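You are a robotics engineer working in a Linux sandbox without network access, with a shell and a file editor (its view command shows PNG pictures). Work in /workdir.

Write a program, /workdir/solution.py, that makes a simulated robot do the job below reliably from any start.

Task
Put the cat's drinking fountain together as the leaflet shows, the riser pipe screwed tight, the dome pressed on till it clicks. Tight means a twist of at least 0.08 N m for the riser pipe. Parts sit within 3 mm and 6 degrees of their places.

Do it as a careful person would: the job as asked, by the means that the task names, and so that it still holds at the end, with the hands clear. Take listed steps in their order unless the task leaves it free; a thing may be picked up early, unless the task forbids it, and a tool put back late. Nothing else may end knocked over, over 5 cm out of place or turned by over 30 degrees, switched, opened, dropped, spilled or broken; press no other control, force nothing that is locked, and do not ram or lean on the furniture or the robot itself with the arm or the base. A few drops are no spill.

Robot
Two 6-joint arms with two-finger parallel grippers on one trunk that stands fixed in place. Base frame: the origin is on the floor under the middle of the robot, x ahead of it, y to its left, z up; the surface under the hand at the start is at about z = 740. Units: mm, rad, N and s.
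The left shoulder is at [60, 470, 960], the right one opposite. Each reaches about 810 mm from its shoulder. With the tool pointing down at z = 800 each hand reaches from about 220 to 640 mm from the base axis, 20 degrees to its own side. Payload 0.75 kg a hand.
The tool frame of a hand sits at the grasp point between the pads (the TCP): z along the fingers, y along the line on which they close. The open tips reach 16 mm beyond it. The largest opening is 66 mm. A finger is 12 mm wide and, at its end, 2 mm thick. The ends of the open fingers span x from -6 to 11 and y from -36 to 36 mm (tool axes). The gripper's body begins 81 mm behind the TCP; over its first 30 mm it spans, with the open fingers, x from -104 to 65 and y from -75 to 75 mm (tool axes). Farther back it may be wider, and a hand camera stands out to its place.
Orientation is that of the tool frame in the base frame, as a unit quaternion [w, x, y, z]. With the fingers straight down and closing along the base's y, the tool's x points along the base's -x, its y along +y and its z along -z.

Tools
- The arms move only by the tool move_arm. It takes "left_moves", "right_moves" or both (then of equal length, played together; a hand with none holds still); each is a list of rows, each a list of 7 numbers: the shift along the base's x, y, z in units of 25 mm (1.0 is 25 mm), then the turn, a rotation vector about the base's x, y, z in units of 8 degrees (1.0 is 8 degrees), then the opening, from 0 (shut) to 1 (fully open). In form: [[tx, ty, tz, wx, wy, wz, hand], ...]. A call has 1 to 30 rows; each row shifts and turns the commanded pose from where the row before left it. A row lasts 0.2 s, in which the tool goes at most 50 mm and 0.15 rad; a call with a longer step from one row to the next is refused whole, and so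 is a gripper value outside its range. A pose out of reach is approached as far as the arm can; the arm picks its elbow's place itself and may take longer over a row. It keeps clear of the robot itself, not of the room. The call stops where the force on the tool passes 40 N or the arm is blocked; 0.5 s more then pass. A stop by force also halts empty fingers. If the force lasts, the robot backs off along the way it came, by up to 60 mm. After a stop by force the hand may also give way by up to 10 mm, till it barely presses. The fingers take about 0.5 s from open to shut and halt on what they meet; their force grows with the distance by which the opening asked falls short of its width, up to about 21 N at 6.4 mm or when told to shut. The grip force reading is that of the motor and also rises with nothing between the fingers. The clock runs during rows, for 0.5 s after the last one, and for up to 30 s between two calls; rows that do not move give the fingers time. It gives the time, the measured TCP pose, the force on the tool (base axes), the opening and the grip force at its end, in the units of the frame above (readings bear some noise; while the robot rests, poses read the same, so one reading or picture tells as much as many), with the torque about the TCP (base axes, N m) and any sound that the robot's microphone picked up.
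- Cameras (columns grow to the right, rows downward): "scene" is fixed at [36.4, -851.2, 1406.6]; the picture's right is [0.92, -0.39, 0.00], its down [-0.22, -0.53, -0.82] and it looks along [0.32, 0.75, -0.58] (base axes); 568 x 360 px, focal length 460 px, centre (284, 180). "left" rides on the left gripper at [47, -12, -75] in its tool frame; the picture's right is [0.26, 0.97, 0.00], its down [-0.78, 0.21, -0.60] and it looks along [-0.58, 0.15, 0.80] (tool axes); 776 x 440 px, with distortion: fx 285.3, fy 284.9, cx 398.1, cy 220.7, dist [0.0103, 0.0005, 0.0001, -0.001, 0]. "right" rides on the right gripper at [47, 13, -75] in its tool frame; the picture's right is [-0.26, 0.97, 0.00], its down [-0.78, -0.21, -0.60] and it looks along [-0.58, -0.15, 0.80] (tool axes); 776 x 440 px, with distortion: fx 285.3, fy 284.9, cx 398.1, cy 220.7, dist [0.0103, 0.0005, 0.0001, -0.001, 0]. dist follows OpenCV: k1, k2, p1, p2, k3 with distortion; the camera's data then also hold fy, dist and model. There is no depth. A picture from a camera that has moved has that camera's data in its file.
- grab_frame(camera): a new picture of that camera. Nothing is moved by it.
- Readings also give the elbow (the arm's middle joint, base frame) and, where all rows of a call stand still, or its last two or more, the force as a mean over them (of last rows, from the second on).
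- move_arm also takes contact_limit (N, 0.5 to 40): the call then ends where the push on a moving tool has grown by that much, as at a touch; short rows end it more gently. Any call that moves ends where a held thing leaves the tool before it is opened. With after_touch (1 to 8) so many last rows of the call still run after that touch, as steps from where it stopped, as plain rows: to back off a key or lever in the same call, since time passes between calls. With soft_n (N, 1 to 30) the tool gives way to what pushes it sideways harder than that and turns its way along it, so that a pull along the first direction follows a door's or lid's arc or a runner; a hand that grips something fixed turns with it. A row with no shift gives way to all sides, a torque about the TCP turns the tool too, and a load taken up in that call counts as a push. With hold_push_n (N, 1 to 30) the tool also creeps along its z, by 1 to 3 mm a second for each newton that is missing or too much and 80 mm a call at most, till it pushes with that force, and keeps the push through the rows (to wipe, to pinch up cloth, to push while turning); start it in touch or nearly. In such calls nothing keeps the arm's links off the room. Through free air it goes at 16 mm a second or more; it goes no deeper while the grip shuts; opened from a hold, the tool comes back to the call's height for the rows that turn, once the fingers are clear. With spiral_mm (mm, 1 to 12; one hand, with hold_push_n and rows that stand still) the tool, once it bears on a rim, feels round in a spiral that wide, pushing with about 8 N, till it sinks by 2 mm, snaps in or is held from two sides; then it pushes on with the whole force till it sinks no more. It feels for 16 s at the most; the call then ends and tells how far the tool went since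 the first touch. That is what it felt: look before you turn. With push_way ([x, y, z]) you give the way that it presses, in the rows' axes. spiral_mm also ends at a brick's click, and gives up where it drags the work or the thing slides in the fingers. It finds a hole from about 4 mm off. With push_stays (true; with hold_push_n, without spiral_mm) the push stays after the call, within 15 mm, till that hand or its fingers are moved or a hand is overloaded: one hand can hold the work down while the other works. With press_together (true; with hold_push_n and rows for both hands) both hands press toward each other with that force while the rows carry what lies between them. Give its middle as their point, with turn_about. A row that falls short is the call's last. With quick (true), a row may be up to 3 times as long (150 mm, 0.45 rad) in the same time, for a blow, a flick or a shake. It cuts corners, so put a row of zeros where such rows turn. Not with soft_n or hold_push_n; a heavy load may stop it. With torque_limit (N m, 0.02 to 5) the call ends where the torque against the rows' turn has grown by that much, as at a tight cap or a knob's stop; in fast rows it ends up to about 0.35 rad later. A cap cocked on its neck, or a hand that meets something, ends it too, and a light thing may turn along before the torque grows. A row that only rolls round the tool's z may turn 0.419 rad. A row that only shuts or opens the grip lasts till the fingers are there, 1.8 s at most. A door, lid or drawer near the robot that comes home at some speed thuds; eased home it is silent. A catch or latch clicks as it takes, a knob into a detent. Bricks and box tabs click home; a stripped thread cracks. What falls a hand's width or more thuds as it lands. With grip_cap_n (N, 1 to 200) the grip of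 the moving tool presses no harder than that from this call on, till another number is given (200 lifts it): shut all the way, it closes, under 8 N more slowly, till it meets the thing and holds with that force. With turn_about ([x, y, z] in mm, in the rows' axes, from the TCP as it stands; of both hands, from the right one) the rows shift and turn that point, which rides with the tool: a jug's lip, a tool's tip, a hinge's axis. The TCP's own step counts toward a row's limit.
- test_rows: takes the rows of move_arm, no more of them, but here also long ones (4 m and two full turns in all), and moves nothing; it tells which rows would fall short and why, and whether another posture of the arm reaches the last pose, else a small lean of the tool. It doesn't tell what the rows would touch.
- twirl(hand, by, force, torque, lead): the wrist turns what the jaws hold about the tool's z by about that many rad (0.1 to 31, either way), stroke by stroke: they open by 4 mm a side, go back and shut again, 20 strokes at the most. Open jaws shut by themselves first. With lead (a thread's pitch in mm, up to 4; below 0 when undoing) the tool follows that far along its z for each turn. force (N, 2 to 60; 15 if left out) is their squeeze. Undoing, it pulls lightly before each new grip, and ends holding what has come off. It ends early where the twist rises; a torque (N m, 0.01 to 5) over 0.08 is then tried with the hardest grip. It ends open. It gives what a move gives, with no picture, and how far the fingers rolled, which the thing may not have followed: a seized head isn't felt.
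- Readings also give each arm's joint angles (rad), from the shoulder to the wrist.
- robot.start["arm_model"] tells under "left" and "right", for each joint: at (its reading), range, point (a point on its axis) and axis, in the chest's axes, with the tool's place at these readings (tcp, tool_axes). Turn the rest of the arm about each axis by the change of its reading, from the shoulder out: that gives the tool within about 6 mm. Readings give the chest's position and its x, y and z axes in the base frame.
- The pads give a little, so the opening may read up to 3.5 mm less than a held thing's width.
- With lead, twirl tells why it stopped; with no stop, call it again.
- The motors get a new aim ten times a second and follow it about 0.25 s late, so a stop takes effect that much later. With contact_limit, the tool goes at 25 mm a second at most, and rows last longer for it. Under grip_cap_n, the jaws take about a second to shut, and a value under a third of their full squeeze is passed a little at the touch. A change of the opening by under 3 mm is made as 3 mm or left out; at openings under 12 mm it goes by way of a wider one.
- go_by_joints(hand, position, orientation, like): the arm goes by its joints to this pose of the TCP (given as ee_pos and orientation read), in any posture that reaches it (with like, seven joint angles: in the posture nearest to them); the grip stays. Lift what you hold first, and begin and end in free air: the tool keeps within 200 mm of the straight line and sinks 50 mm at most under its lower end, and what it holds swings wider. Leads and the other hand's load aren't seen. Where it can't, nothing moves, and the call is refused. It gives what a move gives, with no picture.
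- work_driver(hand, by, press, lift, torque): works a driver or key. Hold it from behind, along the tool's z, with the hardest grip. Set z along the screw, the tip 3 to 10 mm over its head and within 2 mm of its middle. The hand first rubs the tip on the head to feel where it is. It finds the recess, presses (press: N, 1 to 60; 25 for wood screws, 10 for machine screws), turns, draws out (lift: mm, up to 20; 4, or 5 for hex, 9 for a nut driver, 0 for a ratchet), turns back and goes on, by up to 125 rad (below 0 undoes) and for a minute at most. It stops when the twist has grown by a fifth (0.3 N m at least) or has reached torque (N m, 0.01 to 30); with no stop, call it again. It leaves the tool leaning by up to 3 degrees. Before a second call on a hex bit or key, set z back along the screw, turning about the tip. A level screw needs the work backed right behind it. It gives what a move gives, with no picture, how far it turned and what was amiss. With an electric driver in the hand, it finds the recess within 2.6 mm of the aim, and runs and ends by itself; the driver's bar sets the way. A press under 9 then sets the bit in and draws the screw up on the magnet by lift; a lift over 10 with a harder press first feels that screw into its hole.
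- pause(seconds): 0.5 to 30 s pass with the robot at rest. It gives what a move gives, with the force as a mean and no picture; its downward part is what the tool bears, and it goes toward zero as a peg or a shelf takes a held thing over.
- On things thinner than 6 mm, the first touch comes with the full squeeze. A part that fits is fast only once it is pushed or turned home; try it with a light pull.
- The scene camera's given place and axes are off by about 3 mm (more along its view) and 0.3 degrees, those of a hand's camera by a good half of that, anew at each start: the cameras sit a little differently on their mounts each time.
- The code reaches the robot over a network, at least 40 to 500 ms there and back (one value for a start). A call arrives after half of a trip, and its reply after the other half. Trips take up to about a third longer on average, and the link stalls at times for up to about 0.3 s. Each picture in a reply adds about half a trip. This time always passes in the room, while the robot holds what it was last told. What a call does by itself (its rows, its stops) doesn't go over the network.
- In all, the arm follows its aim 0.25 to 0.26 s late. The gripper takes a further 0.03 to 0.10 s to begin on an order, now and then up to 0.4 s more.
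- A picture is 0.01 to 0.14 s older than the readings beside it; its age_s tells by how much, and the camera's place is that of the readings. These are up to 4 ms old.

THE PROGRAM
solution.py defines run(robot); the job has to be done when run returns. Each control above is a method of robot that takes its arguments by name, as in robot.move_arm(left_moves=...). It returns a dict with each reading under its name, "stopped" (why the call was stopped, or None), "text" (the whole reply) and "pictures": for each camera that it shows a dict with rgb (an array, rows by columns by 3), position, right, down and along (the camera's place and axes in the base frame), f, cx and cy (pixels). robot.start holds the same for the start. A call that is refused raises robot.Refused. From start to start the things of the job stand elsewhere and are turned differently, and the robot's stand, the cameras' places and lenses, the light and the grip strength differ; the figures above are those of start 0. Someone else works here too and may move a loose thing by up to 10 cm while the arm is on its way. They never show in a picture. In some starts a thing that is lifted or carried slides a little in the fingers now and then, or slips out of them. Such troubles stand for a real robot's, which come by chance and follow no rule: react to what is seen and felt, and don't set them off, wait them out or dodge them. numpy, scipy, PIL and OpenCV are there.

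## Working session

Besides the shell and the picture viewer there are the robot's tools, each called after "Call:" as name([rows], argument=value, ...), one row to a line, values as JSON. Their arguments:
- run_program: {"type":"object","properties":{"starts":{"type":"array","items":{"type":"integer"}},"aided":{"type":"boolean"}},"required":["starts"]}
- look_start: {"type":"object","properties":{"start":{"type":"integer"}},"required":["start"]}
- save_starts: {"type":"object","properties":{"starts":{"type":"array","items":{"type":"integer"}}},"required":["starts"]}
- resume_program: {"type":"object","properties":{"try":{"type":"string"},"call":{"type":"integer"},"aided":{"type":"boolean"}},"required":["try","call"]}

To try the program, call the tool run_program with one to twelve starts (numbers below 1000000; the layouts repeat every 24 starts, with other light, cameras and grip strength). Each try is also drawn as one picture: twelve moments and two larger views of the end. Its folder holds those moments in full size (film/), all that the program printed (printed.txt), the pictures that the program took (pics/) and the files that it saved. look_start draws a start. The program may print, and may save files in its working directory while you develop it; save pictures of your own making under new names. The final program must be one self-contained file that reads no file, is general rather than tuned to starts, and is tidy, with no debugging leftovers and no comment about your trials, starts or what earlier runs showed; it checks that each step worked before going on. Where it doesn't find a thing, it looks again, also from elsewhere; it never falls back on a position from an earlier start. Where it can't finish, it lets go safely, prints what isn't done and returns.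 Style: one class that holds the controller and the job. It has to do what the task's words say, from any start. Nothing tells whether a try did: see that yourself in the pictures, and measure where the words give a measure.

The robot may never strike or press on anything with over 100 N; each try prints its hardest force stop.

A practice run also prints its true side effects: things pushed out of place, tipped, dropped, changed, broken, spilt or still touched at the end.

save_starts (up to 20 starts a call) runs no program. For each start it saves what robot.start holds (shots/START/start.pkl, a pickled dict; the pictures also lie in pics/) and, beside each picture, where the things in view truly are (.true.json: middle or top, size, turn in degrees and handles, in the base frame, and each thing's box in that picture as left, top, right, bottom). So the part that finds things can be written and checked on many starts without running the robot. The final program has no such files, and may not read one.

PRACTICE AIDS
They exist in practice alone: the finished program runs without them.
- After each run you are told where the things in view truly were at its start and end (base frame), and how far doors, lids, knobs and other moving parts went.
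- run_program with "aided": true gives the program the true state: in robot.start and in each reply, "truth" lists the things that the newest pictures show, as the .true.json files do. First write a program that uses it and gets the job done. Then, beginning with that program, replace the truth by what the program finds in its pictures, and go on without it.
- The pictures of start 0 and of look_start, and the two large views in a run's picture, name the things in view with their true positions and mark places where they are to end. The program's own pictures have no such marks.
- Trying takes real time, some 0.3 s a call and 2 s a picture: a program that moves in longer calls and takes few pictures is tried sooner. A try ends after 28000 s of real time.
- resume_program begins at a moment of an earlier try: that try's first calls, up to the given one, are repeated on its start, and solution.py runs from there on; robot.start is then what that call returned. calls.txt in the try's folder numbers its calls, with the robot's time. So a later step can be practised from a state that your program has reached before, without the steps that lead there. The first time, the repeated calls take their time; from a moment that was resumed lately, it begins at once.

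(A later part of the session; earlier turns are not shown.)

```bash
cd /workdir; cat src/m_motion.py src/p_job.py src/z_run.py
```

```text
    # ------------------------------------------------------------------------------------------ motion

    def take_readings(self, reply):
        self.reply = reply
        self.clicked |= bool(re.search('heard:.*(snap|click)', reply['text']))
        for hand, arm in self.arms.items():
            q = np.array(reply[hand + '_joint angles'])[[0, 1, 3, 4, 5, 6]] * JOINT_SIGNS[hand]
            J, miss = jacobian(hand, q)[:3], reply[hand + '_ee_pos'] - forward(hand, q)[:3, 3]
            arm.read = q + J.T @ np.linalg.solve(J @ J.T + 1e4 * np.eye(3), miss)
            arm.gap = reply[hand + '_finger_gap']
            self.note_joints(hand, arm.read + arm.read_bias)

    def find_aim(self, hand):
        """Tells from the motors' torque where the robot holds the command, which some calls move."""
        arm = self.arms[hand]
        _, axes, points = chain(hand, arm.q)
        torque = (np.cross(axes, points[3] - points) @ self.reply[hand + '_contact_force'] / 1000
                  + axes @ self.reply[hand + '_wrist_torque'])
        arm.aim = forward(hand, arm.q - SAG * self.weight(hand, arm.q) - COMPLIANCE * torque)
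        arm.lead[:, 0] = 0
        arm.lead_cov[:, 0, :] = arm.lead_cov[:, :, 0] = 0
        arm.lead_cov[:, 0, 0] = .004 ** 2

    def drive(self, hand, path, free=True, push=(0, 0, 0), **options):
        """Plays joint waypoints, each led by what its joints need to overcome weight and friction and to push."""
        arm = self.arms[hand]
        start = arm.q.copy()
        steps = np.diff(np.vstack([start, path]), axis=0)
        ways = np.sign(steps) * np.clip(np.abs(steps).sum(0) / .003, 0, 1)
        rows = []
        pushes = np.vstack([np.zeros(3), np.broadcast_to(push, (len(path), 3))]) / 1000
        for q, way, force in zip(np.vstack([start, path]), np.vstack([ways[:1], ways]), pushes):
            lead = arm.lead[:, 0] + way * arm.lead[:, 1] + COMPLIANCE * (force @ jacobian(hand, q)[:3])
            aim = forward(hand, q - SAG * self.weight(hand, q) + lead)
            twist = difference(aim, arm.aim)
            parts = int(max(np.linalg.norm(twist[:3]) / 49, np.linalg.norm(twist[3:]) / .148)) + 1
            rows += [[*(twist[:3] / 25 / parts), *(np.degrees(twist[3:]) / 8 / parts), arm.opening / FULL_OPENING]] * parts
            arm.aim = aim
        for first in range(0, len(rows), 30):
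            self.take_readings(self.robot.move_arm(**{hand + '_moves': rows[first:first + 30]}, **options))
            stopped = self.reply['stopped'] or 'out of reach' in self.reply['text']
            if stopped:
                self.find_aim(hand)
            self.check_hold(hand)
            if stopped:
                return False
        if free and np.abs(path[-1] - arm.q).max() > .022:
            self.find_aim(hand)
        elif free:
            self.learn_lead(hand, ways[-1], path[-1] - arm.q, arm.q - start)
        return True

    def held_by(self, hand):
        return next((name for name, thing in self.things.items() if thing.parent == hand), None)

    def check_hold(self, hand):
        name = self.held_by(hand)
        if name and (self.arms[hand].gap < self.things[name].task.width - 9 or 'left the' in (self.reply['stopped'] or '')):
            raise InterruptedError(f'the {name} slipped out of the fingers')

    def learn_lead(self, hand, way, miss, moved):
        """Filters each joint's steady offset and its slack from how far it ended short."""
        arm = self.arms[hand]
        arm.lead_cov += np.diag([1, .1]) * (.0005 ** 2 + .002 ** 2 * np.linalg.norm(moved))
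        for j in range(6):
            slipped = np.sign(way[j] if abs(way[j]) == 1 else moved[j] * (abs(moved[j]) > .002))
            if slipped:
                h = np.array([1, slipped])
                gain = arm.lead_cov[j] @ h / (h @ arm.lead_cov[j] @ h + SCATTER[j] ** 2 + (.01 * moved[j]) ** 2)
                arm.lead[j] += gain * np.clip(miss[j] + (way[j] - slipped) * arm.lead[j, 1], -.01, .01)
                arm.lead_cov[j] -= np.outer(gain, h @ arm.lead_cov[j])
        arm.lead[:, 1] = np.clip(arm.lead[:, 1], .4 * SLACK, 2 * SLACK)

    def line(self, hand, start, goal, step):
        """Joint waypoints of a straight move that eases out and keeps the wrist's roll within its range."""
        rolls = [self.joints_for(hand, T)[5] for T in (start, goal)]
        ends = [T @ pose(rotation=rot_z(-roll)) for T, roll in zip((start, goal), rolls)]
        twist, roll = difference(ends[1], ends[0]), rolls[1] - rolls[0]
        turn = np.linalg.norm(twist[3:] + roll * goal[:3, 2])
        count = int(max(np.linalg.norm(twist[:3]) / step, turn / min(.13, step / 150))) + 1
        shares = np.r_[np.arange(1, count), count - .5, count - .2, count] / count
        return [self.joints_for(hand, nudged(ends[0], s * twist) @ pose(rotation=rot_z(rolls[0] + s * roll))) for s in shares]

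    def move(self, hand, *goals, step=35., **options):
        """Takes the true tool through these poses; step is the way per row."""
        path = []
        for start, goal in zip((self.tool(hand),) + goals, goals):
            path += self.line(hand, start, goal, step)
        return self.drive(hand, path, **options)

    def grip(self, hand, opening, force=200):
        self.arms[hand].opening = opening
        self.take_readings(self.robot.move_arm(**{hand + '_moves': [[0] * 6 + [opening / FULL_OPENING]]}, grip_cap_n=force))

    def travel(self, hand, goal, height=SAFE_HEIGHT):
        """Goes to a pose by way of a safe height, with the other hand out of the way."""
        for other in HANDS:
            if other != hand and SIDE[other] * self.tool(other)[1, 3] < 340:
                self.park(other)
        return self.move(hand, *self.route(hand, goal, height))

    def park(self, hand):
        self.move(hand, *self.route(hand, pointing_down((290, 400 * SIDE[hand], 990)), SAFE_HEIGHT))

    def route(self, hand, goal, height):
        ends = self.tool(hand), goal
        return [within_reach(hand, raised(T, height - T[2, 3])) for T in ends if T[2, 3] < height] + [goal]

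    def reaches(self, hand, T, margin=0.):
        """Whether the joints allow a pose and it keeps the hand off the robot's base."""
        q = self.joints_for(hand, T)
        corners = transform(forward(hand, q), HAND_CORNERS)
        return ((q > JOINT_LOW + margin).all() and (q < JOINT_HIGH - margin).all()
                and ((corners[:, 0] > BASE_FRONT + 8) | (corners[:, 2] > BASE_TOP)).all())

    def room(self, T, opening, but):
        """How far the fingers of a tool at T stay from the things around."""
        points = transform(T, finger_skin(opening))
        return min([distance_to(thing.shape, self.where(name), points) for name, thing in self.things.items()
                    if self.known(name) and name not in but
                    and np.linalg.norm(self.where(name)[:2, 3] - T[:2, 3]) < thing.shape.radius + 80], default=50)

    # ----------------------------------------------------------------------------------------- finding

    def survey(self, wanted, thorough=False):
        """Looks over the table, from more and more places, till the wanted things are found."""
        first = [(300, 270, 1000, .26, -.25, FULL_OPENING), (370, 270, 1000, .26, 0, 0), (490, 270, 990, .26, 0, 0),
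                 (380, 90, 980, .6, -.15, FULL_OPENING)]
        more = [(240, 270, 1000, .26, 0, 0), (530, 270, 1000, .26, .17, 0), (330, 430, 980, 0, -.25, FULL_OPENING),
                (450, 400, 930, 0, -.1, FULL_OPENING), (430, 180, 930, .4, -.1, FULL_OPENING), (260, 60, 960, 1, -.2, FULL_OPENING)]
        for places in (first, more):
            for hand in HANDS:
                arm = self.arms[hand]
                for x, y, z, yaw, lean, opening in places:
                    if all(self.known(name) or name in TRAYS for name in wanted) and not (thorough and places is first):
                        return True
                    arm.opening = opening
                    self.travel(hand, within_reach(hand, pointing_down((x, y * SIDE[hand], z), -yaw * SIDE[hand], lean)))
                    view = self.take_view(hand)
                    if opening and not arm.calibrated:
                        arm.calibrated = self.calibrate_camera(view)
                    self.observe(view)
                    for name in wanted:
                        if not self.known(name):
                            self.detect(view, name)
        return all(self.known(name) or name in TRAYS for name in wanted)

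    def find(self, name):
        if not self.known(name) and not self.survey([name]):
            raise RuntimeError(f"I can't find the {name}")

    def approach(self, name, plan):
        """Brings a hand over a loose part as plan(name) says, and follows the part if it has been moved."""
        for _ in range(5):
            self.find(name)
            way = plan(name)
            hand, expected = way.hand, self.where(name)
            self.arms[hand].opening = FULL_OPENING
            self.travel(hand, raised(expected @ way.grip, 45))
            self.loosen(name, [1, 1, 0, 0, 0, .01])
            if self.sight(hand, name):
                change = difference(self.where(name), expected)
                if np.linalg.norm(change[:2]) < 12 and (abs(change[5]) < .15 or self.things[name].shape.is_round):
                    return way
            else:
                self.travel(hand, within_reach(hand, pose((0, 0, 170)) @ expected @ way.grip))
                view = self.take_view(hand)
                self.forget(name)
                self.observe(view)
                self.detect(view, name)
        raise RuntimeError(f"I can't get a good look at the {name}")

    def take_hold(self, name, way, width, force):
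        """Goes down onto a part and shuts the fingers; tells whether it is between them."""
        hand = way.hand
        self.arms[hand].opening = way.opening
        self.move(hand, raised(self.where(name) @ way.grip, 14), step=15)
        self.loosen(name, [.5, .5, 0, 0, 0, .005])
        if not self.sight(hand, name):
            return False
        for _ in range(3):
            goal = self.where(name) @ way.grip
            if not self.move(hand, goal, step=6):
                return False
            if np.abs(difference(self.tool(hand), goal)[:3]).max() < 1.3:
                break
        self.grip(hand, 0, force)
        return -5 < self.arms[hand].gap - width < 2

    def let_go(self, hand, opening, height=45):
        self.grip(hand, opening)
        self.move(hand, within_reach(hand, raised(self.tool(hand), height), 592), step=12)

    # ------------------------------------------------------------------------------------------- basin

    def basin_clearance(self, T):
        """How far the basin at T would be from the trays, the loose parts and the robot's base."""
        rim = transform(T, BASIN_RIM)
        gaps = [distance_to(thing.shape, self.where(name), rim) - (0 if name in TRAYS else 10)
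                for name, thing in self.things.items()
                if self.known(name) and name != 'basin' and self.where(name)[2, 3] < TABLE + 3]
        return min(gaps + [rim[:, 0].min() - BASE_FRONT])

    def strain(self, T):
        """By how much the arms would be overstretched, or cramped by their base, in fitting the parts to a basin at T."""
        reaches = [np.linalg.norm(T[:3, 3] + (0, 0, 370) - shoulder(hand)) for hand in HANDS]
        filters = [hand for hand in HANDS if SIDE[hand] * self.where('deck')[1, 3] > 0]
        reaches += [min(np.linalg.norm(transform(T, (x, y, 280)) - shoulder(hand)) for y in (90, -90) for hand in filters)
                    for x in (55, -55)]
        return max(max(reaches) - 575, 290 + 15 * abs(T[0, 0]) - T[0, 3])

    def plan_drag(self, name):
        """A spot for the basin, a free way there, and the hold on its wall that gets it farthest along that way."""
        start = self.where(name)
        spots = [upright(x, y, TABLE, yaw_of(start) + turn)
                 for x, y, turn in product(range(295, 350, 10), range(-50, 61, 10), np.arange(-4, 5) * .2)]
        spots = [(max(self.strain(T), -20) + 15 * abs(difference(T, start)[5]), T) for T in spots]
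        spots = [(cost + 1.5 * max(0, 18 - self.basin_clearance(T)), T) for cost, T in sorted(spots, key=lambda s: s[0])[:250]]
        routes = []
        for cost, spot in sorted(spots, key=lambda s: s[0])[:6]:
            for share, aside in product((.6, .9), (0, 20, -20, 40, -40)):
                via = nudged(start, share * difference(spot, start) + [0, aside, 0, 0, 0, 0])
                path = between(start, via, 20) + between(via, spot, 20)
                routes.append((cost + .1 * abs(aside) + 2 * max(0, 12 - min(map(self.basin_clearance, path[1:]))), path))
        path, holds = min(routes, key=lambda r: r[0])[1], []
        pull = path[-1][:2, 3] - start[:2, 3]
        pull /= np.linalg.norm(pull) + 1e-9
        for hand, wall, along, sense, lean in product(HANDS, range(4), (0, 20, -20, 40, -40), (0, np.pi), np.arange(0, .7, .1)):
            grip = upright(0, 0, 0, wall * np.pi / 2) @ pointing_down((along, 98.7 if wall % 2 else 73.7, 54), sense, lean) @ pose(-PAD)
            if self.reaches(hand, start @ grip, .05) and self.reaches(hand, raised(start @ grip, 45), .02):
                way = list(takewhile(lambda T: self.reaches(hand, T @ grip, .03), path))
                lever = (start @ grip)[:2, 3] - start[:2, 3]
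                if way:
                    cost = (abs(lever[0] * pull[1] - lever[1] * pull[0]) + 15 * (lever @ pull < 0) + 60 * lean
                            + .5 * np.linalg.norm(way[-1][:2, 3] - path[-1][:2, 3]) + 40 * (len(way) < min(3, len(path))))
                    holds.append((cost, Record(hand=hand, grip=grip, opening=36, path=way)))
        if not holds:
            raise RuntimeError("I can't reach the basin")
        return min(holds, key=lambda h: h[0])[1]

    def drag(self, way):
        """Slides the held basin along a way, pulling as hard as its friction takes."""
        hand, path = way.hand, way.path
        held = inverse(self.where('basin')) @ self.tool(hand)
        for pull in (6., 8.):
            poses = [self.tool(hand)] + [T @ held for T in path]
            poses = poses[:1] + [T for A, B in zip(poses, poses[1:]) for T in between(A, B, 10)]
            steps = np.diff([T[:3, 3] for T in poses], axis=0) * [1, 1, 0]
            pushes = pull * steps / (np.linalg.norm(steps, axis=1)[:, None] + 1e-9)
            if not self.drive(hand, [self.joints_for(hand, T) for T in poses[1:]], free=False, push=pushes):
                break
            path = path[-1:]
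            if np.linalg.norm(difference(self.tool(hand), poses[-1])[:2]) < 7:
                break
        T = self.tool(hand) @ inverse(held)
        self.attach('basin', None, upright(*T[:2, 3], TABLE, yaw_of(T)), [10, 10, .1, .002, .002, .15])

    def draw_basin_near(self):
        """Slides the basin to where both hands can work in it from above."""
        for tolerance in (0, 5, 8, 12, 15, 15):
            if self.strain(self.where('basin')) < tolerance:
                return
            way = self.approach('basin', self.plan_drag)
            hand = way.hand
            if self.take_hold('basin', way, 2.5, 200):
                self.drag(way)
            self.let_go(hand, 30)
            self.arms[hand].opening = FULL_OPENING
            self.travel(hand, within_reach(hand, pointing_down((*self.where('basin')[:2, 3], 900), -SIDE[hand], -.2)))
            if not self.sight(hand, 'basin'):
                self.forget('basin')
                if not self.survey(['basin']):
                    break
        raise RuntimeError("I can't draw the basin near")


    def work(self):
        self.survey(('basin', 'deck', 'dish', *TRAYS) + PARTS[3:], thorough=True)
        self.draw_basin_near()
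        self.done.append('basin')
        for name in ORDER[1:]:
            self.install(name)
            self.done.append(name)

    def clear_hands(self):
        """Sets down what is still held and lifts the open hands away from the work."""
        for hand in HANDS:
            try:
                if self.held_by(hand):
                    self.put_back(hand, self.held_by(hand))
                self.grip(hand, FULL_OPENING)
                self.park(hand)
            except (InterruptedError, self.robot.Refused) as trouble:
                print(trouble)

    def run(self):
        try:
            self.work()
        except (RuntimeError, self.robot.Refused) as trouble:
            print(trouble)
        self.clear_hands()
        undone = [name for name in ORDER if name not in self.done]
        print('Not done: ' + ', '.join(undone) if undone else 'The fountain is put together.')


def run(robot):
    Fountain(robot).run()
```

```bash
cd /workdir; cat src/b_shapes.py dev.py build.py rep.sh
```

```text
# ---------------------------------------------------------------------------------------------- parts

def ring(radius, z, count=40):
    a = np.arange(count) * 2 * np.pi / count
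    return np.c_[radius * np.cos(a), radius * np.sin(a), np.full(count, z)]


def frame(length, width, z, radius=0., x=0., y=0.):
    """A level rectangle with rounded corners."""
    corners = []
    for k, (sx, sy) in enumerate(((1, 1), (-1, 1), (-1, -1), (1, -1))):
        for a in (k + np.linspace(0, 1, 5 if radius else 1)) * np.pi / 2:
            corners.append((x + sx * (length / 2 - radius) + radius * np.cos(a),
                            y + sy * (width / 2 - radius) + radius * np.sin(a), z))
    return np.array(corners)


def block(length, width, low, high, radius=0., x=0., y=0.):
    return np.vstack([frame(length, width, z, radius, x, y) for z in (low, high)])


def walls(length, width, low, high, thickness, x=0.):
    """Four walls round a rectangle."""
    return ([block(thickness, width, low, high, x=x + s * (length + thickness) / 2) for s in (1, -1)]
            + [block(length, thickness, low, high, x=x, y=s * (width + thickness) / 2) for s in (1, -1)])


def soft_block(length, width, height, radius):
    """A block with all its edges rounded."""
    return np.vstack([block(length - 2 * inset, width - 2 * inset, rise, height - rise, radius - inset + .01)
                      for inset, rise in radius * np.array([(0, 1), (.3, .3), (1, 0)])])


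def turned(*profile, count=40):
    return np.vstack([ring(radius, z, count) for radius, z in profile])


def rod(radius, low, high, count=40):
    return turned((radius, low), (radius, high), count=count)


def curve(points, channel, contrast, role='edge', trust=1., signed=True):
    """A closed edge, the 'hull' of the points, or their hull where it is the 'skyline' of the whole part.

    The contrast is the least step in the channel from outside to inside."""
    return Record(points=points, channel=channel, sign=signed * np.sign(contrast), contrast=abs(contrast), role=role, trust=trust)


def glints(*edges, role='edge'):
    """Edges of bright steel, whose sides may be lighter or darker."""
    return [curve(points, 'light', 3, role, signed=False) for points in edges]


def make_shape(curves, solids, mark=None, dots=(), bore=None, is_round=False, plain=None):
    """A mark is the blob that gives a part away: channel, sign, height, radius and how far off its middle may be.

    The plain curves, if given, are those by which it is first known."""
    corners = np.vstack(solids)
    return Record(curves=curves, plain=plain or curves, mark=mark, dots=np.reshape(dots, (-1, 3)), bore=bore, is_round=is_round,
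                  solids=[np.unique(ConvexHull(s).equations.round(3), axis=0) for s in solids],
                  low=corners.min(0), high=corners.max(0), radius=np.hypot(*corners.T[:2]).max())


def make_shapes():
    """The parts as they lie, with z = 0 at the foot."""
    both = (1, -1)
    pump, stud = soft_block(44, 36, 32.4, 2.7), turned((4.8, 32), (4.8, 40), (4.3, 41))
    foam, carbon = soft_block(16, 34, 30, 2.2), soft_block(45, 90, 15, 2.2)
    spigot = turned((5.7, 80), (5.7, 94.3), (5, 95))
    dome = turned((20, 0), *[(.3 + 19.7 * np.cos(a), 12.5 + 10 * np.sin(a)) for a in np.linspace(0, np.pi / 2, 7)])
    return {
        'basin': make_shape(
            [curve(np.vstack([block(200, 150, 6, 62, 12.5), frame(188, 138, 0, 6.5)]), 'blue', 3, 'hull', .15),
             curve(frame(45.1, 37.1, 15), 'red', -8), curve(frame(93, 43, 15), 'red', 8),
             *[curve(frame(17.1, 35.1, 15, x=34.55 * s), 'red', -8) for s in both]],
            [block(2.5, 140, 0, 62, x=98.7 * s) for s in both] + [block(190, 2.5, 0, 62, y=73.7 * s) for s in both]
            + [block(8, 110, 0, 42, x=94 * s) for s in both] + walls(86.2, 37.1, 6, 15, 3)
            + [block(3.4, 37.1, 6, 15, x=24.3 * s) for s in both], mark=('blue', 1, 30, 60, 90)),
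        'pump': make_shape(
            [curve(pump, 'light', 1, 'skyline', .5, signed=False)] + 3 * [curve(stud, 'light', 12, 'hull')],
            [pump, rod(4.8, 32, 41, 16)], mark=('light', 1, 37, 5, 8),
            plain=[curve(pump, 'light', -2.5, 'skyline'), curve(stud, 'light', 12, 'hull')]),
        'foam': make_shape([curve(foam, 'yellow', 5, 'hull')], [foam], mark=('yellow', 1, 17, 14, 14)),
        'pipe': make_shape(
            [curve(rod(8, 0, 83.8), 'orange', 5, 'skyline'), curve(spigot, 'orange', 6, 'skyline'),
             curve(ring(2.7, 95), 'red', -9)],
            [rod(8, 0, 83.8, 20), rod(5.7, 80, 95, 20)], mark=('orange', 1, 55, 10, 30), is_round=True),
        'deck': make_shape(
            [curve(frame(189, 139, 4.6, 8), 'red', 12), curve(ring(8.5, 17), 'light', -12), curve(ring(14.9, 17), 'light', 4),
             *[curve(frame(46.4, 91.2, 8.8, x=55 * s), 'light', -3) for s in both]],
            [block(189, 139, 0, 4.6, 8), rod(14.9, 0, 17, 20), *[wall for s in both for wall in walls(46.4, 91.2, 0, 8.8, 2.5, 55 * s)]],
            mark=('white', 1, 5, 55, 60), bore=(8.5, 0, 17),
            dots=[(55 * s + 9.68 * (i - 1.5), 10.34 * (j - 3.5), 4.6) for s in both for i in range(4) for j in range(8)]),
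        'filter': make_shape(
            [curve(carbon, 'green', 3.5, 'hull'), *[curve(frame(34.4, 37.1, 15, y=21.2 * s), 'green', -5) for s in both]],
            [carbon], mark=('green', 1, 10, 28, 35)),
        'dish': make_shape(
            glints(frame(200.2, 150.2, 16.2), frame(195.7, 145.7, 16.2), frame(184.3, 134.2, 9.1), ring(8.65, 26), ring(14.8, 26)),
            [block(192, 142, 0, 9), rod(14.8, 0, 26, 20), *walls(195.7, 145.7, 6, 16.2, 2.2)],
            mark=('light', -1, 26, 8, 8), bore=(8.5, 0, 26), dots=[(78 * s, 15 * (j - 3), 9.1) for s in both for j in range(7)],
            plain=[curve(frame(200, 150, 16.2), 'light', 6), curve(ring(8.5, 26), 'light', -10), curve(ring(14.7, 26), 'light', 2.5)]),
        'spacer': make_shape(
            glints(rod(13.7, 0, 22), role='hull') + glints(ring(13.7, 22), ring(8.7, 22), ring(9, 0)),
            [rod(13.7, 0, 22, 20)], mark=('light', -1, 22, 7, 8), bore=(9, 0, 22), is_round=True,
            plain=[curve(rod(13.5, 0, 22), 'light', 3, 'hull'), curve(ring(8.5, 22), 'light', -11)]),
        'saucer': make_shape(
            [curve(rod(41.8, 7.9, 9), 'teal', 6, 'hull'), curve(ring(8.4, 18), 'teal', -5), curve(ring(13.4, 18), 'light', 3.5)],
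            [rod(41.8, 2, 5, 20), rod(13.4, 0, 18, 20)], mark=('teal', 1, 9, 36, 25), bore=(8.4, 0, 18), is_round=True),
        'dome': make_shape(
            [curve(dome, 'light', 1.7, 'hull', signed=False), curve(ring(2.4, 22.3), 'light', -6)],
            [turned((19.8, 0), (19.8, 12.4), (14, 19.2), (4, 22), count=16)], mark=('teal', 1, 13, 18, 14), is_round=True,
            plain=[curve(dome, 'teal', 4, 'hull'), curve(ring(2.4, 22.3), 'light', -6)]),
        'socket': make_shape([], [rod(13, 0, 15, 12)], is_round=True),
        'tray': make_shape([curve(frame(300, 260, 11, 12), 'light', -4, trust=.01)], walls(288, 248, 0, 11, 6)),
    }


def make_finger(side):
    """A finger in the tool's axes, with the origin on its pad."""
    blade = np.array([(8.8, 0, 16.3), (-1.2, 0, 16.3), (8.8, 1.6, 16.3), (-1.2, 1.6, 16.3), (-24.6, 5.9, -54), (-24.6, 26, -54),
                      (20.5, 4.4, -39.6), (20.5, 24, -39.6), (-24, 7, -64), (18, 8, -64), (-24, 26, -64), (18, 26, -64)])
    root = np.array([(x, y, z) for y in (6, 27) for x, z in
                     ((20, -37), (26, -41), (28.5, -48), (26, -55), (19, -59), (10, -80), (-22, -80), (0, -40))])
    blade, root = blade * [1, side, 1], root * [1, side, 1]
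    return make_shape([curve(blade, 'light', -8, 'skyline')], [blade, root])


def finger_skin(opening):
    """Points all over both fingers, in the tool's axes."""
    points = []
    for depth in np.arange(0, 96, 4.):
        low, high = max(-1.2 - depth / 3, -25), 28.5 if depth > 52 else 8.8 + .21 * depth
        points += [(x, side * (opening / 2 + y), TIP - depth) for x in np.linspace(low, high, 7)
                   for y in np.linspace(0, min(1.6 + .4 * depth, 26), 3) for side in (1, -1)]
    return np.array(points)


def distance_to(shape, T, points):
    """About how near the points come to a shape."""
    points = transform(inverse(T), points)
    return min((points @ planes[:, :3].T + planes[:, 3]).max(1).min() for planes in shape.solids)


BASIN_RIM = np.vstack([(1 - s) * frame(200, 150, 3, 12) + s * np.roll(frame(200, 150, 3, 12), 1, 0) for s in np.arange(10) / 10])
SHAPES = make_shapes()
FINGERS = {side: make_finger(side) for side in (1, -1)}

# ------------------------------------------------------------------------------------ development only
import pickle, time, traceback, os
np.set_printoptions(precision=1, suppress=True, linewidth=200)
NAMES={'fountain basin':'basin','water pump':'pump','foam block':'foam','filter deck':'deck','carbon filter':'filter','drinking dish':'dish','spacer':'spacer','cascade saucer':'saucer','riser pipe':'pipe','bubbler dome':'dome'}
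def tw(t): return np.r_[t[:3], np.degrees(t[3:])]
def overlay(f, view, sc=1):
    im=cv2.resize(view.rgb.astype(np.uint8),None,fx=sc,fy=sc,interpolation=cv2.INTER_CUBIC); view.pose=f.camera(view.hand)
    for n in f.things:
        if not f.known(n): continue
        s,T=f.things[n].shape,f.where(n)
        P,_,m,w,_=find_edges(view,s,T,f.screens([n]),2.5); uv=project(view,transform(inverse(view.pose)@T,P))
        for u,mm,ww in zip(uv,m,w): cv2.circle(im,tuple(np.round(((u+.5)*sc-.5)*8).astype(int)),7,(0,255,0) if ww>.2 and np.linalg.norm(u-mm)<1.2 else (255,0,0),-1,cv2.LINE_AA,3)
    return im
class Tap:
    def __init__(s, robot, n=0): s.r=robot; s.start=robot.start; s.n=n; s.log=[]; s.Refused=robot.Refused; s.truth=None; s.before=None
    def __getattr__(s, name):
        def call(**k):
            if s.before: s.before()
            r=getattr(s.r,name)(**k); s.n+=1
            e=dict(r); e['pictures']={c:{a:b for a,b in p.items() if a!='rgb'} for c,p in r.get('pictures',{}).items()}
            s.log.append((s.n,name,k,e))
            if name=='grab_frame' and 'truth' in r: s.truth=r['truth']
            extra=[l for l in r.get('text','').split('\n') if l and not l.startswith(('stops so far','left_','right_','left joints','right joints','chest','clock','truth'))]
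            if name!='grab_frame' and (extra or r.get('stopped')): print(f'   [{s.n}] {name}',r.get('stopped'),extra)
            return r
        return call
class Dev(Fountain):
    pending=None; last=None; quiet=False
    def flush(s):
        if s.pending:
            n,v=s.pending; s.pending=None; os.makedirs('ov',exist_ok=True); im=overlay(s,v)
            cv2.putText(im,str(n),(5,430),0,.7,(255,255,0),2); cv2.imwrite(f'ov/{n:03d}.jpg',im[...,::-1],[1,92])
    def take_view(s,hand,picture=None):
        v=super().take_view(hand,picture); s.pending=s.robot.n,v; os.makedirs('st',exist_ok=True); s.dump(f'st/{s.robot.n:03d}.pkl'); return v
    def dump(s,fn):
        d={k:v for k,v in s.__dict__.items() if k not in('robot','pending','last','reply','quiet')}
        d['things']={n:Record(**{k:v for k,v in t.__dict__.items() if k not in('shape','task')}) for n,t in s.things.items()}
        pickle.dump(d,open(fn,'wb'))
    def match(s,*a,**k): s.last=super().match(*a,**k); return s.last
    def match_things(s,view,names,starts=None,shapes=None):
        r=super().match_things(view,names,starts,shapes); r.names=list(names)
        if VERBOSE and starts is None: print('        try',[(n,c.count,round(float(c.share),2)) for n,c in zip(names,r.scores)],round(r.surprise))
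        elif VERBOSE and r.scores[0].share>.5: print('        cand',names,r.poses[0][:2,3],r.scores[0].count,round(float(r.scores[0].share),2),round(r.surprise),round(s.shown(view,names[0])[1],2))
        return r
    def absorb(s,view,r):
        if not s.quiet: print(f'   [{s.robot.n}] {view.hand} saw',' '.join(f'{n}:{c.count}/{c.share:.2f}' for n,c in zip(getattr(r,'names',['f','f']),r.scores)),'S',round(r.surprise),'cam',tw(difference(r.camera,view.pose)))
        super().absorb(view,r)
    def sight(s,hand,name):
        ok=super().sight(hand,name)
        if not ok: print(f'   [{s.robot.n}] NOT SEEN',name)
        return ok
    def drive(s,hand,path,*a,**k):
        ok=super().drive(hand,path,*a,**k); arm=s.arms[hand]
        if not s.quiet: print(f'   [{s.robot.n}] {hand} at',s.tool(hand)[:3,3],'miss',tw(difference(forward(hand,arm.q),forward(hand,path[-1]))),'gap',arm.gap,'F',s.reply[hand+'_contact_force'],'t',s.reply['clock'],'' if ok else 'STOPPED'); return ok
    def grip(s,hand,opening,*a,**k):
        super().grip(hand,opening,*a,**k); print(f'   [{s.robot.n}] {hand} grip',opening,'gap',s.arms[hand].gap,s.reply[hand+'_grip_force'])
    def offset_from_seat(s,name):
        m=super().offset_from_seat(name)
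        if not s.quiet: print(f'      {name} off seat',tw(m))
        return m
    def plan_grip(s,name):
        w=super().plan_grip(name); print('   plan',name,w.hand,'cost',round(w.cost),'lean',round(np.pi-tilt_of(w.grip),2),'seat',w.seat[:3,3],round(yaw_of(w.seat),2),'room',round(s.room(s.where(name)@w.grip,w.opening,[name]),1),round(s.room(s.where(s.things[name].task.on)@w.seat@w.grip,s.things[name].task.width+6,[name]),1)); return w
    def tuck(s,hand,name,gate,attempt): print('    tuck',name,gate.height,attempt); return super().tuck(hand,name,gate,attempt)
    def press(s,hand,name): s.checkpoint('press'); return super().press(hand,name)
    def twist(s,*a):
        q=s.quiet; s.quiet=True; t=super().twist(*a); s.quiet=q; print(f'      [{s.robot.n}] twist',np.round(a[2][-1],2),round(t,3)); return t
    def compare(s):
        for n in ORDER[:len(s.done)+1][-3:]:
            ts=[t for t in s.robot.truth or [] if NAMES.get(t['name'])==n.split()[0]]
            if s.known(n) and ts:
                T=s.where(n); t=min(ts,key=lambda t:np.hypot(*(T[:2,3]-t['centre'][:2])))
                if np.hypot(*(T[:2,3]-t['centre'][:2]))<60: print('      truth',n,t['centre'],t['foot_top_z'],t['yaw'],t['tilt'],'err',T[:3,3]-[*t['centre'][:2],t['foot_top_z'][0]],round((np.degrees(yaw_of(T))-t['yaw']+90)%180-90,1))
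    def checkpoint(s,tag):
        s.flush(); s.compare(); print(f'=== {tag} at call {s.robot.n}, t {s.reply["clock"]}')
        s.dump(f'state_{s.robot.n}.pkl')
    def draw_basin_near(s): s.checkpoint('basin'); super().draw_basin_near()
    def put(s,hand,name):
        s.checkpoint('put '+name)
        if STOP=='put '+name: raise SystemExit
        if EXP: return experiment(s,hand,name)
        return super().put(hand,name)
    def pick(s,name): return s.things[name].parent if s.things[name].parent in HANDS else super().pick(name)
    def work(s):
        if not RESUME: return super().work()
        if not s.done: s.draw_basin_near(); s.done.append('basin')
        for name in ORDER[len(s.done):]: s.install(name); s.done.append(name)
    def install(s,name):
        s.checkpoint(name)
        if name==STOP: raise SystemExit
        super().install(name)
def run(robot):
    import sys; real=sys.stdout; sys.stdout=open('log.txt','w',buffering=1)
    if RESUME:
        f=Dev.__new__(Dev); f.__dict__.update(pickle.load(open(RESUME[0],'rb'))); f.robot=Tap(robot,RESUME[1]); f.reply=robot.start; f.clicked=False; f.witness=getattr(f,'witness',None)
        if f.known('pump') and f.things['pump'].parent and not f.done: f.done=['basin']
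        for n,t in f.things.items(): t.shape=SHAPES[n.split()[0]]; t.task=TASKS.get(n.split()[0]); t.higher=getattr(t,'higher',0)
    else: f=Dev(Tap(robot))
    f.robot.before=f.flush
    try: f.run()
    except SystemExit: pass
    except Exception: traceback.print_exc(file=__import__('sys').stdout)
    f.checkpoint('end')
    for a in f.arms.values(): print(a.error*np.r_[[1000]*12,1,1,1,[1000]*3,1,1,1,[1000]*3],(a.lead*1000).T.ravel())
    st=dict(robot.start); st['pictures']={c:{a:b for a,b in p.items() if a!='rgb'} for c,p in st.get('pictures',{}).items()}
    pickle.dump((st,f.robot.log),open('log.pkl','wb'))
    sys.stdout=real; print('done up to',f.done[-1:])
import glob,sys,argparse
a=argparse.ArgumentParser(); a.add_argument('-r',nargs=2); a.add_argument('-s'); a.add_argument('-e'); a.add_argument('-v',action='store_true'); a.add_argument('-f',action='store_true'); a=a.parse_args()
src=''.join(open(f).read() for f in sorted(glob.glob('/workdir/src/*.py')))
if not a.f:
    res=(sorted(glob.glob(f'/workdir/runs/{a.r[0]}*/state_{a.r[1]}.pkl'),key=len)[0],int(a.r[1])) if a.r else None
    src+=f'\nRESUME={res!r}; STOP={a.s!r}; VERBOSE={a.v}; EXP={a.e!r}\n'+open('/workdir/dev.py').read()+(open(a.e).read() if a.e else '')
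compile(src,'s','exec'); open('/workdir/solution.py','w').write(src)
# rep.sh RUN : short report of a batch
for d in /workdir/runs/$1_start*; do echo "--- $(basename $d) $(grep -E '^=== ' $d/log.txt | grep -v -E 'press' | sed -E 's/=== (.*) at call ([0-9]+).*/\1:\2/; s/put [a-z]+( [12])?/+/' | tr '\n' ' ')"; grep -E "NOT SEEN|STOPPED|slipped|can't|move_arm|Traceback|Error|Not done|put together" $d/log.txt | grep -v "heard: snap'\]" | cut -c1-170; done
```

```bash
cd /workdir; cat src/a_geometry.py src/c_vision.py; cat sub.py
```

```text
"""Assembles the cat's drinking fountain with two soft arms and their hand cameras.

The arms' readings are off by millimetres and degrees, so the program keeps one Gaussian belief over
the arms' errors and the parts' poses and corrects it with every picture, by fitting outlines of the parts.
"""
import re
from itertools import product, takewhile
from types import SimpleNamespace as Record

import cv2
import numpy as np
from scipy.spatial import ConvexHull
from scipy.spatial.transform import Rotation

HANDS = ('left', 'right')
SIDE = {'left': 1, 'right': -1}
TABLE = 740.
FULL_OPENING = 66.
TIP = 16.


# ---------------------------------------------------------------------------------------------- poses

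def rot(vector):
    return Rotation.from_rotvec(vector).as_matrix()


def rotvec(matrix):
    return Rotation.from_matrix(matrix).as_rotvec()


def rot_y(a):
    return np.array([[np.cos(a), 0, np.sin(a)], [0, 1, 0], [-np.sin(a), 0, np.cos(a)]])


def rot_z(a):
    return np.array([[np.cos(a), -np.sin(a), 0], [np.sin(a), np.cos(a), 0], [0, 0, 1]])


def pose(position=(0, 0, 0), rotation=np.eye(3)):
    T = np.eye(4)
    T[:3, :3], T[:3, 3] = rotation, position
    return T


def upright(x, y, z, yaw=0.):
    return pose((x, y, z), rot_z(yaw))


def pointing_down(position, yaw=0., lean=0.):
    """A tool pose whose camera looks along yaw; lean swings the fingers that way."""
    return pose(position, rot_z(yaw) @ rot_y(np.pi - lean))


def inverse(T):
    return pose(-T[:3, :3].T @ T[:3, 3], T[:3, :3].T)


def transform(T, points):
    return np.asarray(points, float) @ T[:3, :3].T + T[:3, 3]


def nudged(T, twist):
    """T shifted, and turned about its own origin."""
    return pose(T[:3, 3] + twist[:3], rot(twist[3:]) @ T[:3, :3])


def difference(A, B):
    """The twist that takes B to A."""
    return np.r_[A[:3, 3] - B[:3, 3], rotvec(A[:3, :3] @ B[:3, :3].T)]


def between(A, B, step):
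    """Poses from A on to B, at most a step apart."""
    twist = difference(B, A)
    count = int(np.linalg.norm(twist * [1, 1, 1, 100, 100, 100]) / step) + 1
    return [nudged(A, twist * k / count) for k in range(1, count + 1)]


def raised(T, height):
    return pose((0, 0, height)) @ T


def yaw_of(T):
    return np.arctan2(T[1, 0], T[0, 0])


def tilt_of(T):
    return np.arccos(np.clip(T[2, 2], -1, 1))


def carry_over(lever):
    """Maps a twist to the same motion told at a point that far away."""
    x, y, z = lever
    M = np.eye(6)
    M[:3, 3:] = [[0, z, -y], [-z, 0, x], [y, -x, 0]]
    return M


def in_axes(T):
    return np.kron(np.eye(2), T[:3, :3])


# ----------------------------------------------------------------------------------------------- arms

UPPER_ARM, FOREARM, HAND = np.array([59.55, 0, 300.]), 300., 199.8
JOINT_SIGNS = {'left': np.array([-1, 1, 1, -1, 1, -1.]), 'right': np.ones(6)}
JOINT_LOW = np.array([-2.9, -1.7, .62, -1.5, .3, -2.9])
JOINT_HIGH = np.array([2.9, 1.15, 2.7, 1.5, 2.1, 2.9])
SAG = np.array([0, 2.3, 1.8, 7, 7, 0]) / 1000               # rad per N m of weight
COMPLIANCE = np.array([9, 9.5, 10, 7, 25, 73]) / 1000       # rad per N m in the force readings
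SLACK = np.array([4.5, 12, 9, 2.7, 2.4, 6.5]) / 1000        # lead of the command at which a joint slips
SCATTER = np.array([2.5, 3, 5, 3, 4, 4]) / 1000             # how far from its aim a joint comes to rest
BASE_FRONT, BASE_TOP = 180., 835.
HAND_CORNERS = np.array([(x, y * side, z) for side in (1, -1) for x, y, z in (
    (-6, 36, 16), (11, 36, 16), (-30, 52, -25), (24, 52, -25), (-35, 59, -45), (28, 59, -45), (65, 35, -60))])
USUAL_LOAD = np.array([0, 7.5, 3.8, 0, 0, 0])


def shoulder(hand):
    return np.array([60., 470. * SIDE[hand], 960.])


def chain(hand, q):
    """The tool's pose, the joints' axes and a point on each axis."""
    R1 = rot_z(q[0])
    R2 = R1 @ rot_y(q[1])
    R3 = R2 @ rot_y(q[2])
    R4 = R3 @ rot_z(q[3])
    R5 = R4 @ rot_y(q[4])
    elbow = shoulder(hand) + R2 @ UPPER_ARM
    wrist = elbow + R3[:, 2] * FOREARM
    axes = np.array([R1[:, 2], R1[:, 1], R2[:, 1], R3[:, 2], R4[:, 1], R5[:, 2]])
    points = np.array([shoulder(hand), shoulder(hand), elbow, wrist, wrist, wrist])
    return pose(wrist + R5[:, 2] * HAND, R5 @ rot_z(q[5])), axes, points


def forward(hand, q):
    return chain(hand, q)[0]


def jacobian(hand, q):
    T, axes, points = chain(hand, q)
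    return np.vstack([np.cross(axes, T[:3, 3] - points).T, axes.T])


def solve_joints(hand, T):
    """Joint angles with the elbow up; out of reach, the arm is stretched toward the pose."""
    d = T[:3, 3] - T[:3, 2] * HAND - shoulder(hand)
    upper, crook = np.linalg.norm(UPPER_ARM), np.arctan2(UPPER_ARM[0], UPPER_ARM[2])
    bend = np.arccos(np.clip((d @ d - upper ** 2 - FOREARM ** 2) / (2 * upper * FOREARM), -1, 1))
    waist = np.arctan2(d[1], d[0])
    pitch = np.arctan2(np.hypot(*d[:2]), d[2]) - np.arctan2(FOREARM * np.sin(bend), upper + FOREARM * np.cos(bend))
    M = (rot_z(waist) @ rot_y(pitch + bend)).T @ T[:3, :3]
    return np.array([waist, pitch - crook, bend + crook,
                     np.arctan2(M[1, 2], M[0, 2]), tilt_of(M), np.arctan2(M[2, 1], -M[2, 0])])


def within_reach(hand, T, reach=580.):
    """The pose, drawn level toward the shoulder as far as need be."""
    d = T[:3, 3] - T[:3, 2] * HAND - shoulder(hand)
    share = min(1, np.sqrt(reach ** 2 - d[2] ** 2) / np.hypot(*d[:2]))
    return pose((*(share - 1) * d[:2], 0)) @ T


def weight_torque(hand, q, load=0.):
    """What the weights of the arm and of a load in kg put on each joint, in N m."""
    T, axes, points = chain(hand, q)
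    masses = ((.8, .3 * points[0] + .7 * points[2], 2), (.85, .45 * points[2] + .55 * points[3], 4),
              (.9, transform(T, (-10, 0, 85 - HAND)), 6), (load, T[:3, 3], 6))
    torque = np.zeros(6)
    for mass, centre, carriers in masses:
        lever = centre - points
        torque += .0098 * mass * (lever[:, 0] * axes[:, 1] - lever[:, 1] * axes[:, 0]) * (np.arange(6) < carriers)
    return torque


# ------------------------------------------------------------------------------------------- pictures

CHANNELS = {'light': (.34, .33, .33), 'red': (1, 0, 0), 'blue': (-1, 0, .6), 'yellow': (.5, .5, -1), 'green': (-.5, 1, -.5),
            'orange': (1, -.5, -.5), 'teal': (-1, .5, .5), 'white': (1.5, 0, -.8)}


def make_view(picture):
    axes = Rotation.from_matrix(np.array([picture['right'], picture['down'], picture['along']]).T).as_matrix()
    return Record(pose=pose(picture['position'], axes), rgb=np.asarray(picture['rgb'], np.float32), layers={},
                  focal=np.array([picture['f'], picture.get('fy', picture['f'])]),
                  centre=np.array([picture['cx'], picture['cy']]) - .5, distortion=picture.get('dist', np.zeros(5)))


def layer(view, channel, blur=.7):
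    if (channel, blur) not in view.layers:
        view.layers[channel, blur] = cv2.GaussianBlur(view.rgb @ np.float32(CHANNELS[channel]), (0, 0), blur)
    return view.layers[channel, blur]


def slope(view, channel, blur):
    """The channel's gradient, levelled off so that strong edges count alike."""
    if (channel, -blur) not in view.layers:
        g = np.dstack(np.gradient(layer(view, channel, blur))[::-1]) * np.float32(blur)
        view.layers[channel, -blur] = view.free[..., None] * g / np.sqrt((g ** 2).sum(2, keepdims=True) + 40)
    return view.layers[channel, -blur]


def project(view, X):
    """Pixels of points given in the camera's axes."""
    x, y = (np.clip(X[..., k] / np.maximum(X[..., 2], 1), -4, 4) for k in (0, 1))
    k1, k2, p1, p2, k3 = view.distortion
    r = x * x + y * y
    swell = 1 + r * (k1 + r * (k2 + r * k3))
    return np.stack([x * swell + 2 * p1 * x * y + p2 * (r + 2 * x * x),
                     y * swell + 2 * p2 * x * y + p1 * (r + 2 * y * y)], -1) * view.focal + view.centre


def sample(image, pixels, border=cv2.BORDER_REPLICATE):
    values = cv2.remap(image, pixels.reshape(len(pixels), -1, 2).astype(np.float32), None, cv2.INTER_LINEAR, borderMode=border)
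    return values.reshape(pixels.shape[:-1] + image.shape[2:])


def hidden(shape, points, eye, margin, beyond=False):
    """Whether the shape, grown by margin, lies on the way from the eye to each point (all in its own axes)."""
    rays = points - eye
    covered = np.zeros(len(points), bool)
    nearest = np.clip(-(rays @ eye) / (rays ** 2).sum(1), 0, 9 if beyond else 1)
    close = np.linalg.norm(eye + nearest[:, None] * rays, axis=1) < np.hypot(shape.radius, max(shape.high[2], -shape.low[2])) + 9
    for planes in shape.solids if close.any() else ():
        rate = rays[close] @ planes[:, :3].T + 1e-9
        t = (margin - planes[:, :3] @ eye - planes[:, 3]) / rate
        covered[close] |= np.where(rate < 0, t, 0).max(1) < np.where(rate > 0, t, 9).min(1).clip(None, 9 if beyond else 1)
    if shape.bore and not beyond:
        radius, low, high = shape.bore
        through = np.ones(len(points), bool)
        for z in (high, np.maximum(points[:, 2], low)):
            crossing = eye + rays * ((z - eye[2]) / (rays[:, 2] - 1e-9))[:, None]
            through &= np.hypot(*crossing.T[:2]) < radius - margin
        covered &= ~through
    return covered


def in_sight(view, T, points, screens):
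    """Which points of a thing at T lie in the picture and behind none of the screens (shape, pose, margin)."""
    X = transform(inverse(view.pose) @ T, points)
    pixels = project(view, X)
    seen = (X[:, 2] > 25) & (pixels > 4).all(1) & (pixels < np.array(view.rgb.shape[1::-1]) - 5).all(1)
    for shape, place, margin in screens:
        if seen.any():
            back = inverse(place)
            seen[seen] = ~hidden(shape, transform(back @ T, points[seen]), transform(back, view.pose[:3, 3]), margin)
    return seen


def outline(view, shape, T, spacing):
    """Points along the curves that the shape doesn't hide itself, with inward normals in the picture."""
    C = inverse(view.pose) @ T
    eye = inverse(C)[:3, 3]
    pieces = []
    for index, line in enumerate(shape.curves):
        corners = line.points
        if line.role != 'edge':
            ahead = corners.mean(0) - eye
            across = np.cross(ahead, (.6, .8, 0))
            basis = np.array([across, np.cross(ahead, across), ahead])
            X = (corners - eye) @ (basis.T / np.linalg.norm(basis, axis=1))
            if X[:, 2].min() < 1:
                continue
            corners = corners[cv2.convexHull(np.float32(X[:, :2] / X[:, 2:]), returnPoints=False, clockwise=True)[:, 0]]
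        sides = np.roll(corners, -1, 0) - corners
        rays = corners + sides / 2 - eye
        lengths = np.linalg.norm(np.cross(sides, rays), axis=1) / (rays ** 2).sum(1) * view.focal[0] + 1e-9
        ends = np.cumsum(lengths)
        count = int(np.clip(ends[-1] / spacing, 10, 250))
        along = (np.arange(count) + .5) * ends[-1] / count
        k = np.searchsorted(ends, along)
        points = corners[k] + sides[k] * (1 - (ends[k] - along) / lengths[k])[:, None]
        keep = ~hidden(shape, points, eye, -.6, beyond=line.role == 'skyline')
        pieces.append(np.c_[points, sides[k] / np.linalg.norm(sides[k], axis=1)[:, None], np.full(count, index)][keep])
    table = np.vstack(pieces + [np.zeros((0, 7))])
    points = table[:, :3]
    tangents = project(view, transform(C, points + .05 * table[:, 3:6])) - project(view, transform(C, points))
    normals = tangents[:, ::-1] * [1, -1] / (np.linalg.norm(tangents, axis=1)[:, None] + 1e-12)
    return points, normals, table[:, 6].astype(int)


def signed(line, steps):
    return line.sign * steps if line.sign else np.abs(steps)


def find_edges(view, shape, T, screens, reach):
    """For each outline point in sight: the point, its normal, the likeliest edge pixel nearby, its clarity and trust."""
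    points, normals, curves = outline(view, shape, T, 4.)
    seen = in_sight(view, T, points, screens)
    points, normals, curves = points[seen], normals[seen], curves[seen]
    pixels = project(view, transform(inverse(view.pose) @ T, points))
    strength = np.zeros(len(points))
    offsets = np.arange(-reach - 1.5, reach + 1.6, .5)
    for index in np.unique(curves):
        own, line = curves == index, shape.curves[index]
        n = normals[own, None, None]
        strips = pixels[own, None, None] + offsets[:, None, None] * n + np.arange(-1, 2)[:, None] * n[..., ::-1] * [1, -1]
        profile = sample(layer(view, line.channel), strips).mean(2)
        step = signed(line, profile[:, 4:] - profile[:, :-4]) / 2
        before, peak, after = step[:, :-2], step[:, 1:-1], step[:, 2:]
        merit = np.where((peak >= before) & (peak > after), peak, 0) * np.exp(-(offsets[3:-3] / reach) ** 2)
        best = np.arange(len(merit)), merit.argmax(1)
        between = (before - after)[best] / np.minimum((before - 2 * peak + after)[best], -1e-6)
        pixels[own] += (offsets[3:-3][best[1]] + .25 * between.clip(-1, 1))[:, None] * normals[own]
        strength[own] = peak[best] * (merit[best] > 0) / line.contrast
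    return points, normals, pixels, np.clip(strength - .6, 0, 1), np.array([line.trust for line in shape.curves])[curves]


def find_dots(view, shape, T, screens):
    """The like for the small dark holes; each counts once along each of the picture's axes."""
    wider = [(other, place, margin + 3) for other, place, margin in screens] + [(shape, T, -.3)]
    points = shape.dots[in_sight(view, T, shape.dots, wider)]
    if not len(points):
        return points, np.zeros((0, 2)), np.zeros((0, 2)), np.zeros(0), np.zeros(0)
    C = inverse(view.pose) @ T
    patch = np.array([(x, y, 0) for x in range(-6, 7) for y in range(-6, 7) if x * x + y * y <= 36]) * .75
    centres = points.copy()
    for _ in range(3):
        grey = sample(layer(view, 'light'), project(view, transform(C, centres[:, None] + patch)))
        light, dark = np.percentile(grey, 60, axis=1), grey.min(1)
        mass = np.maximum((.6 * light + .4 * dark)[:, None] - grey, 0) + 1e-9
        mass /= mass.sum(1, keepdims=True)
        centres += mass @ patch
    weights = np.clip((light - dark - 10) / 25, 0, 1) * (mass @ (patch ** 2).sum(1) < 5.3)
    return (np.repeat(points, 2, 0), np.tile(np.eye(2), (len(points), 1)),
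            np.repeat(project(view, transform(C, centres)), 2, 0), np.repeat(weights, 2), np.full(2 * len(points), 3.))


def align(view, shape, T, span, swing):
    """The best match of the outline within span mm and swing rad of T, sought in the level plane, coarse to fine."""
    pixel = np.linalg.norm(T[:3, 3] - view.pose[:3, 3]) / view.focal[0]
    swing = 0 if shape.is_round else swing
    step = max(span / 9, 1.5 * pixel)
    while True:
        blur = round(max(1.2, .6 * step / pixel), 1)
        grid = np.arange(-np.ceil(span / step), np.ceil(span / step) + 1) * step
        shifts = np.array([(x, y, 0) for x in grid for y in grid])
        turn = 1.6 * step / shape.radius
        best = -np.inf, T
        for angle in np.linspace(-swing, swing, 2 * int(np.ceil(swing / turn)) + 1):
            trial = nudged(T, [0, 0, 0, 0, 0, angle])
            points, normals, curves = outline(view, shape, trial, max(5., 2 * blur))
            X = transform(inverse(view.pose) @ trial, points)[:, None] + shifts @ view.pose[:3, :3]
            score = np.zeros(len(shifts))
            for index in np.unique(curves):
                own, line = curves == index, shape.curves[index]
                slopes = sample(slope(view, line.channel, blur), project(view, X[own]), cv2.BORDER_CONSTANT)
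                score += signed(line, np.einsum('psk,pk->ps', slopes, normals[own])).sum(0)
            score /= np.sqrt(len(points) + 1)
            if score.max() > best[0]:
                best = score.max(), pose(shifts[score.argmax()]) @ trial
        T = best[1]
        if step < 2 * pixel:
            return T
        span, swing, step = 1.2 * step, min(swing, 1.2 * turn), max(step / 3, 1.5 * pixel)


def pixel_rates(view, points, normals, origin):
    """How far world points move along their normals in the picture, per twist about origin."""
    X = transform(inverse(view.pose), points)
    scaled = normals * view.focal / X[:, 2:]
    rate = np.c_[scaled, -(scaled * X[:, :2]).sum(1) / X[:, 2]] @ view.pose[:3, :3].T
    return np.c_[rate, np.cross(points - origin, rate)]


def fit(view, shapes, expected, starts, covariance, screens, reaches=(7, 5, 3.5, 2.5, 2)):
    """Fits the camera and the shapes to the picture, given the covariance of their twists from where they are expected.

    Gives the poses, the picture's information (matrix and vector), and for each shape how many points
    were in sight and the share of them that met an edge."""
    camera = view.pose
    expected, poses = [camera] + expected, [camera] + starts
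    twists = np.concatenate([difference(a, b) for a, b in zip(poses, expected)])
    for reach in reaches:
        carried = poses[0] @ inverse(camera)
        matches = []
        for k, shape in enumerate(shapes, 1):
            cover = [(other, carried @ place, margin) for other, place, margin in screens]
            cover += [(other, poses[j], 1.) for j, other in enumerate(shapes, 1) if j != k]
            found = [find_edges(view, shape, poses[k], cover, reach)]
            if reach < 4:
                found.append(find_dots(view, shape, poses[k], cover))
            matches.append([np.concatenate(column) for column in zip(*found)])
        for cutoff in (1.5 * reach, reach, max(.7 * reach, 1.5)):
            matrix, vector, scores = np.zeros_like(covariance), np.zeros(len(covariance)), []
            for k, (points, normals, pixels, weights, trust) in enumerate(matches, 1):
                points = transform(poses[k], points)
                miss = ((pixels - project(view, transform(inverse(view.pose), points))) * normals).sum(1)
                trust = trust * weights * np.maximum(1 - (miss / cutoff) ** 2, 0) ** 2 / (.5 * reach) ** 2
                J = np.zeros((len(points), len(covariance)))
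                J[:, :6] = -pixel_rates(view, points, normals, poses[0][:3, 3])
                J[:, 6 * k:6 * k + 6] = pixel_rates(view, points, normals, poses[k][:3, 3])
                matrix += J.T @ (J * trust[:, None])
                vector += J.T @ (trust * (miss + J @ twists))
                scores.append(Record(count=len(points), share=((np.abs(miss) < 1.2) & (weights > .2)).sum() / max(len(points), 1)))
            twists = covariance @ np.linalg.solve(np.eye(len(covariance)) + matrix @ covariance, vector)
            poses = [nudged(T, twist) for T, twist in zip(expected, twists.reshape(-1, 6))]
            view.pose = poses[0]
    view.pose = camera
    surprise = twists @ np.linalg.solve(covariance, twists)
    return Record(poses=poses[1:], camera=poses[0], matrix=matrix, vector=vector, scores=scores, surprise=surprise)


def blobs(view, shape, screens, count):
    """Places on the table where the shape's mark shows, the plainest first."""
    channel, sign, height, radius, _ = shape.mark
    step = max(2., radius / 6)
    grid = np.stack(np.meshgrid(np.arange(150, 740, step), np.arange(-700, 700, step), [TABLE + 2 + height]), -1)[:, :, 0]
    pixels = project(view, transform(inverse(view.pose), grid))
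    valid = sample(view.free, pixels, cv2.BORDER_CONSTANT)
    values = sign * sample(layer(view, channel), pixels) * valid
    (inner, seen), (outer, around) = [[cv2.GaussianBlur(image, (0, 0), share * radius / step) for image in (values, valid)]
                                      for share in (.55, 1.4)]
    contrast = (inner / (seen + .01) - outer / (around + .01)) * np.minimum(seen, .7) / .7
    peaks = (contrast == cv2.dilate(contrast, np.ones((7, 7)))) & (contrast > 4) & ((inner > 0) | (sign < 0))
    places = grid[peaks][np.argsort(-contrast[peaks])]
    for other, T, margin in screens:
        places = places[~hidden(other, transform(inverse(T), places), transform(inverse(T), view.pose[:3, 3]), margin, True)]
    return places[:count, :2]
def sub(p,a,b):
    p=p if '/' in p or p.endswith('.py') else __import__('glob').glob(f'/workdir/src/{p}_*.py')[0]
    s=open(p).read(); assert s.count(a)==1,(p,a,s.count(a)); open(p,'w').write(s.replace(a,b))
```

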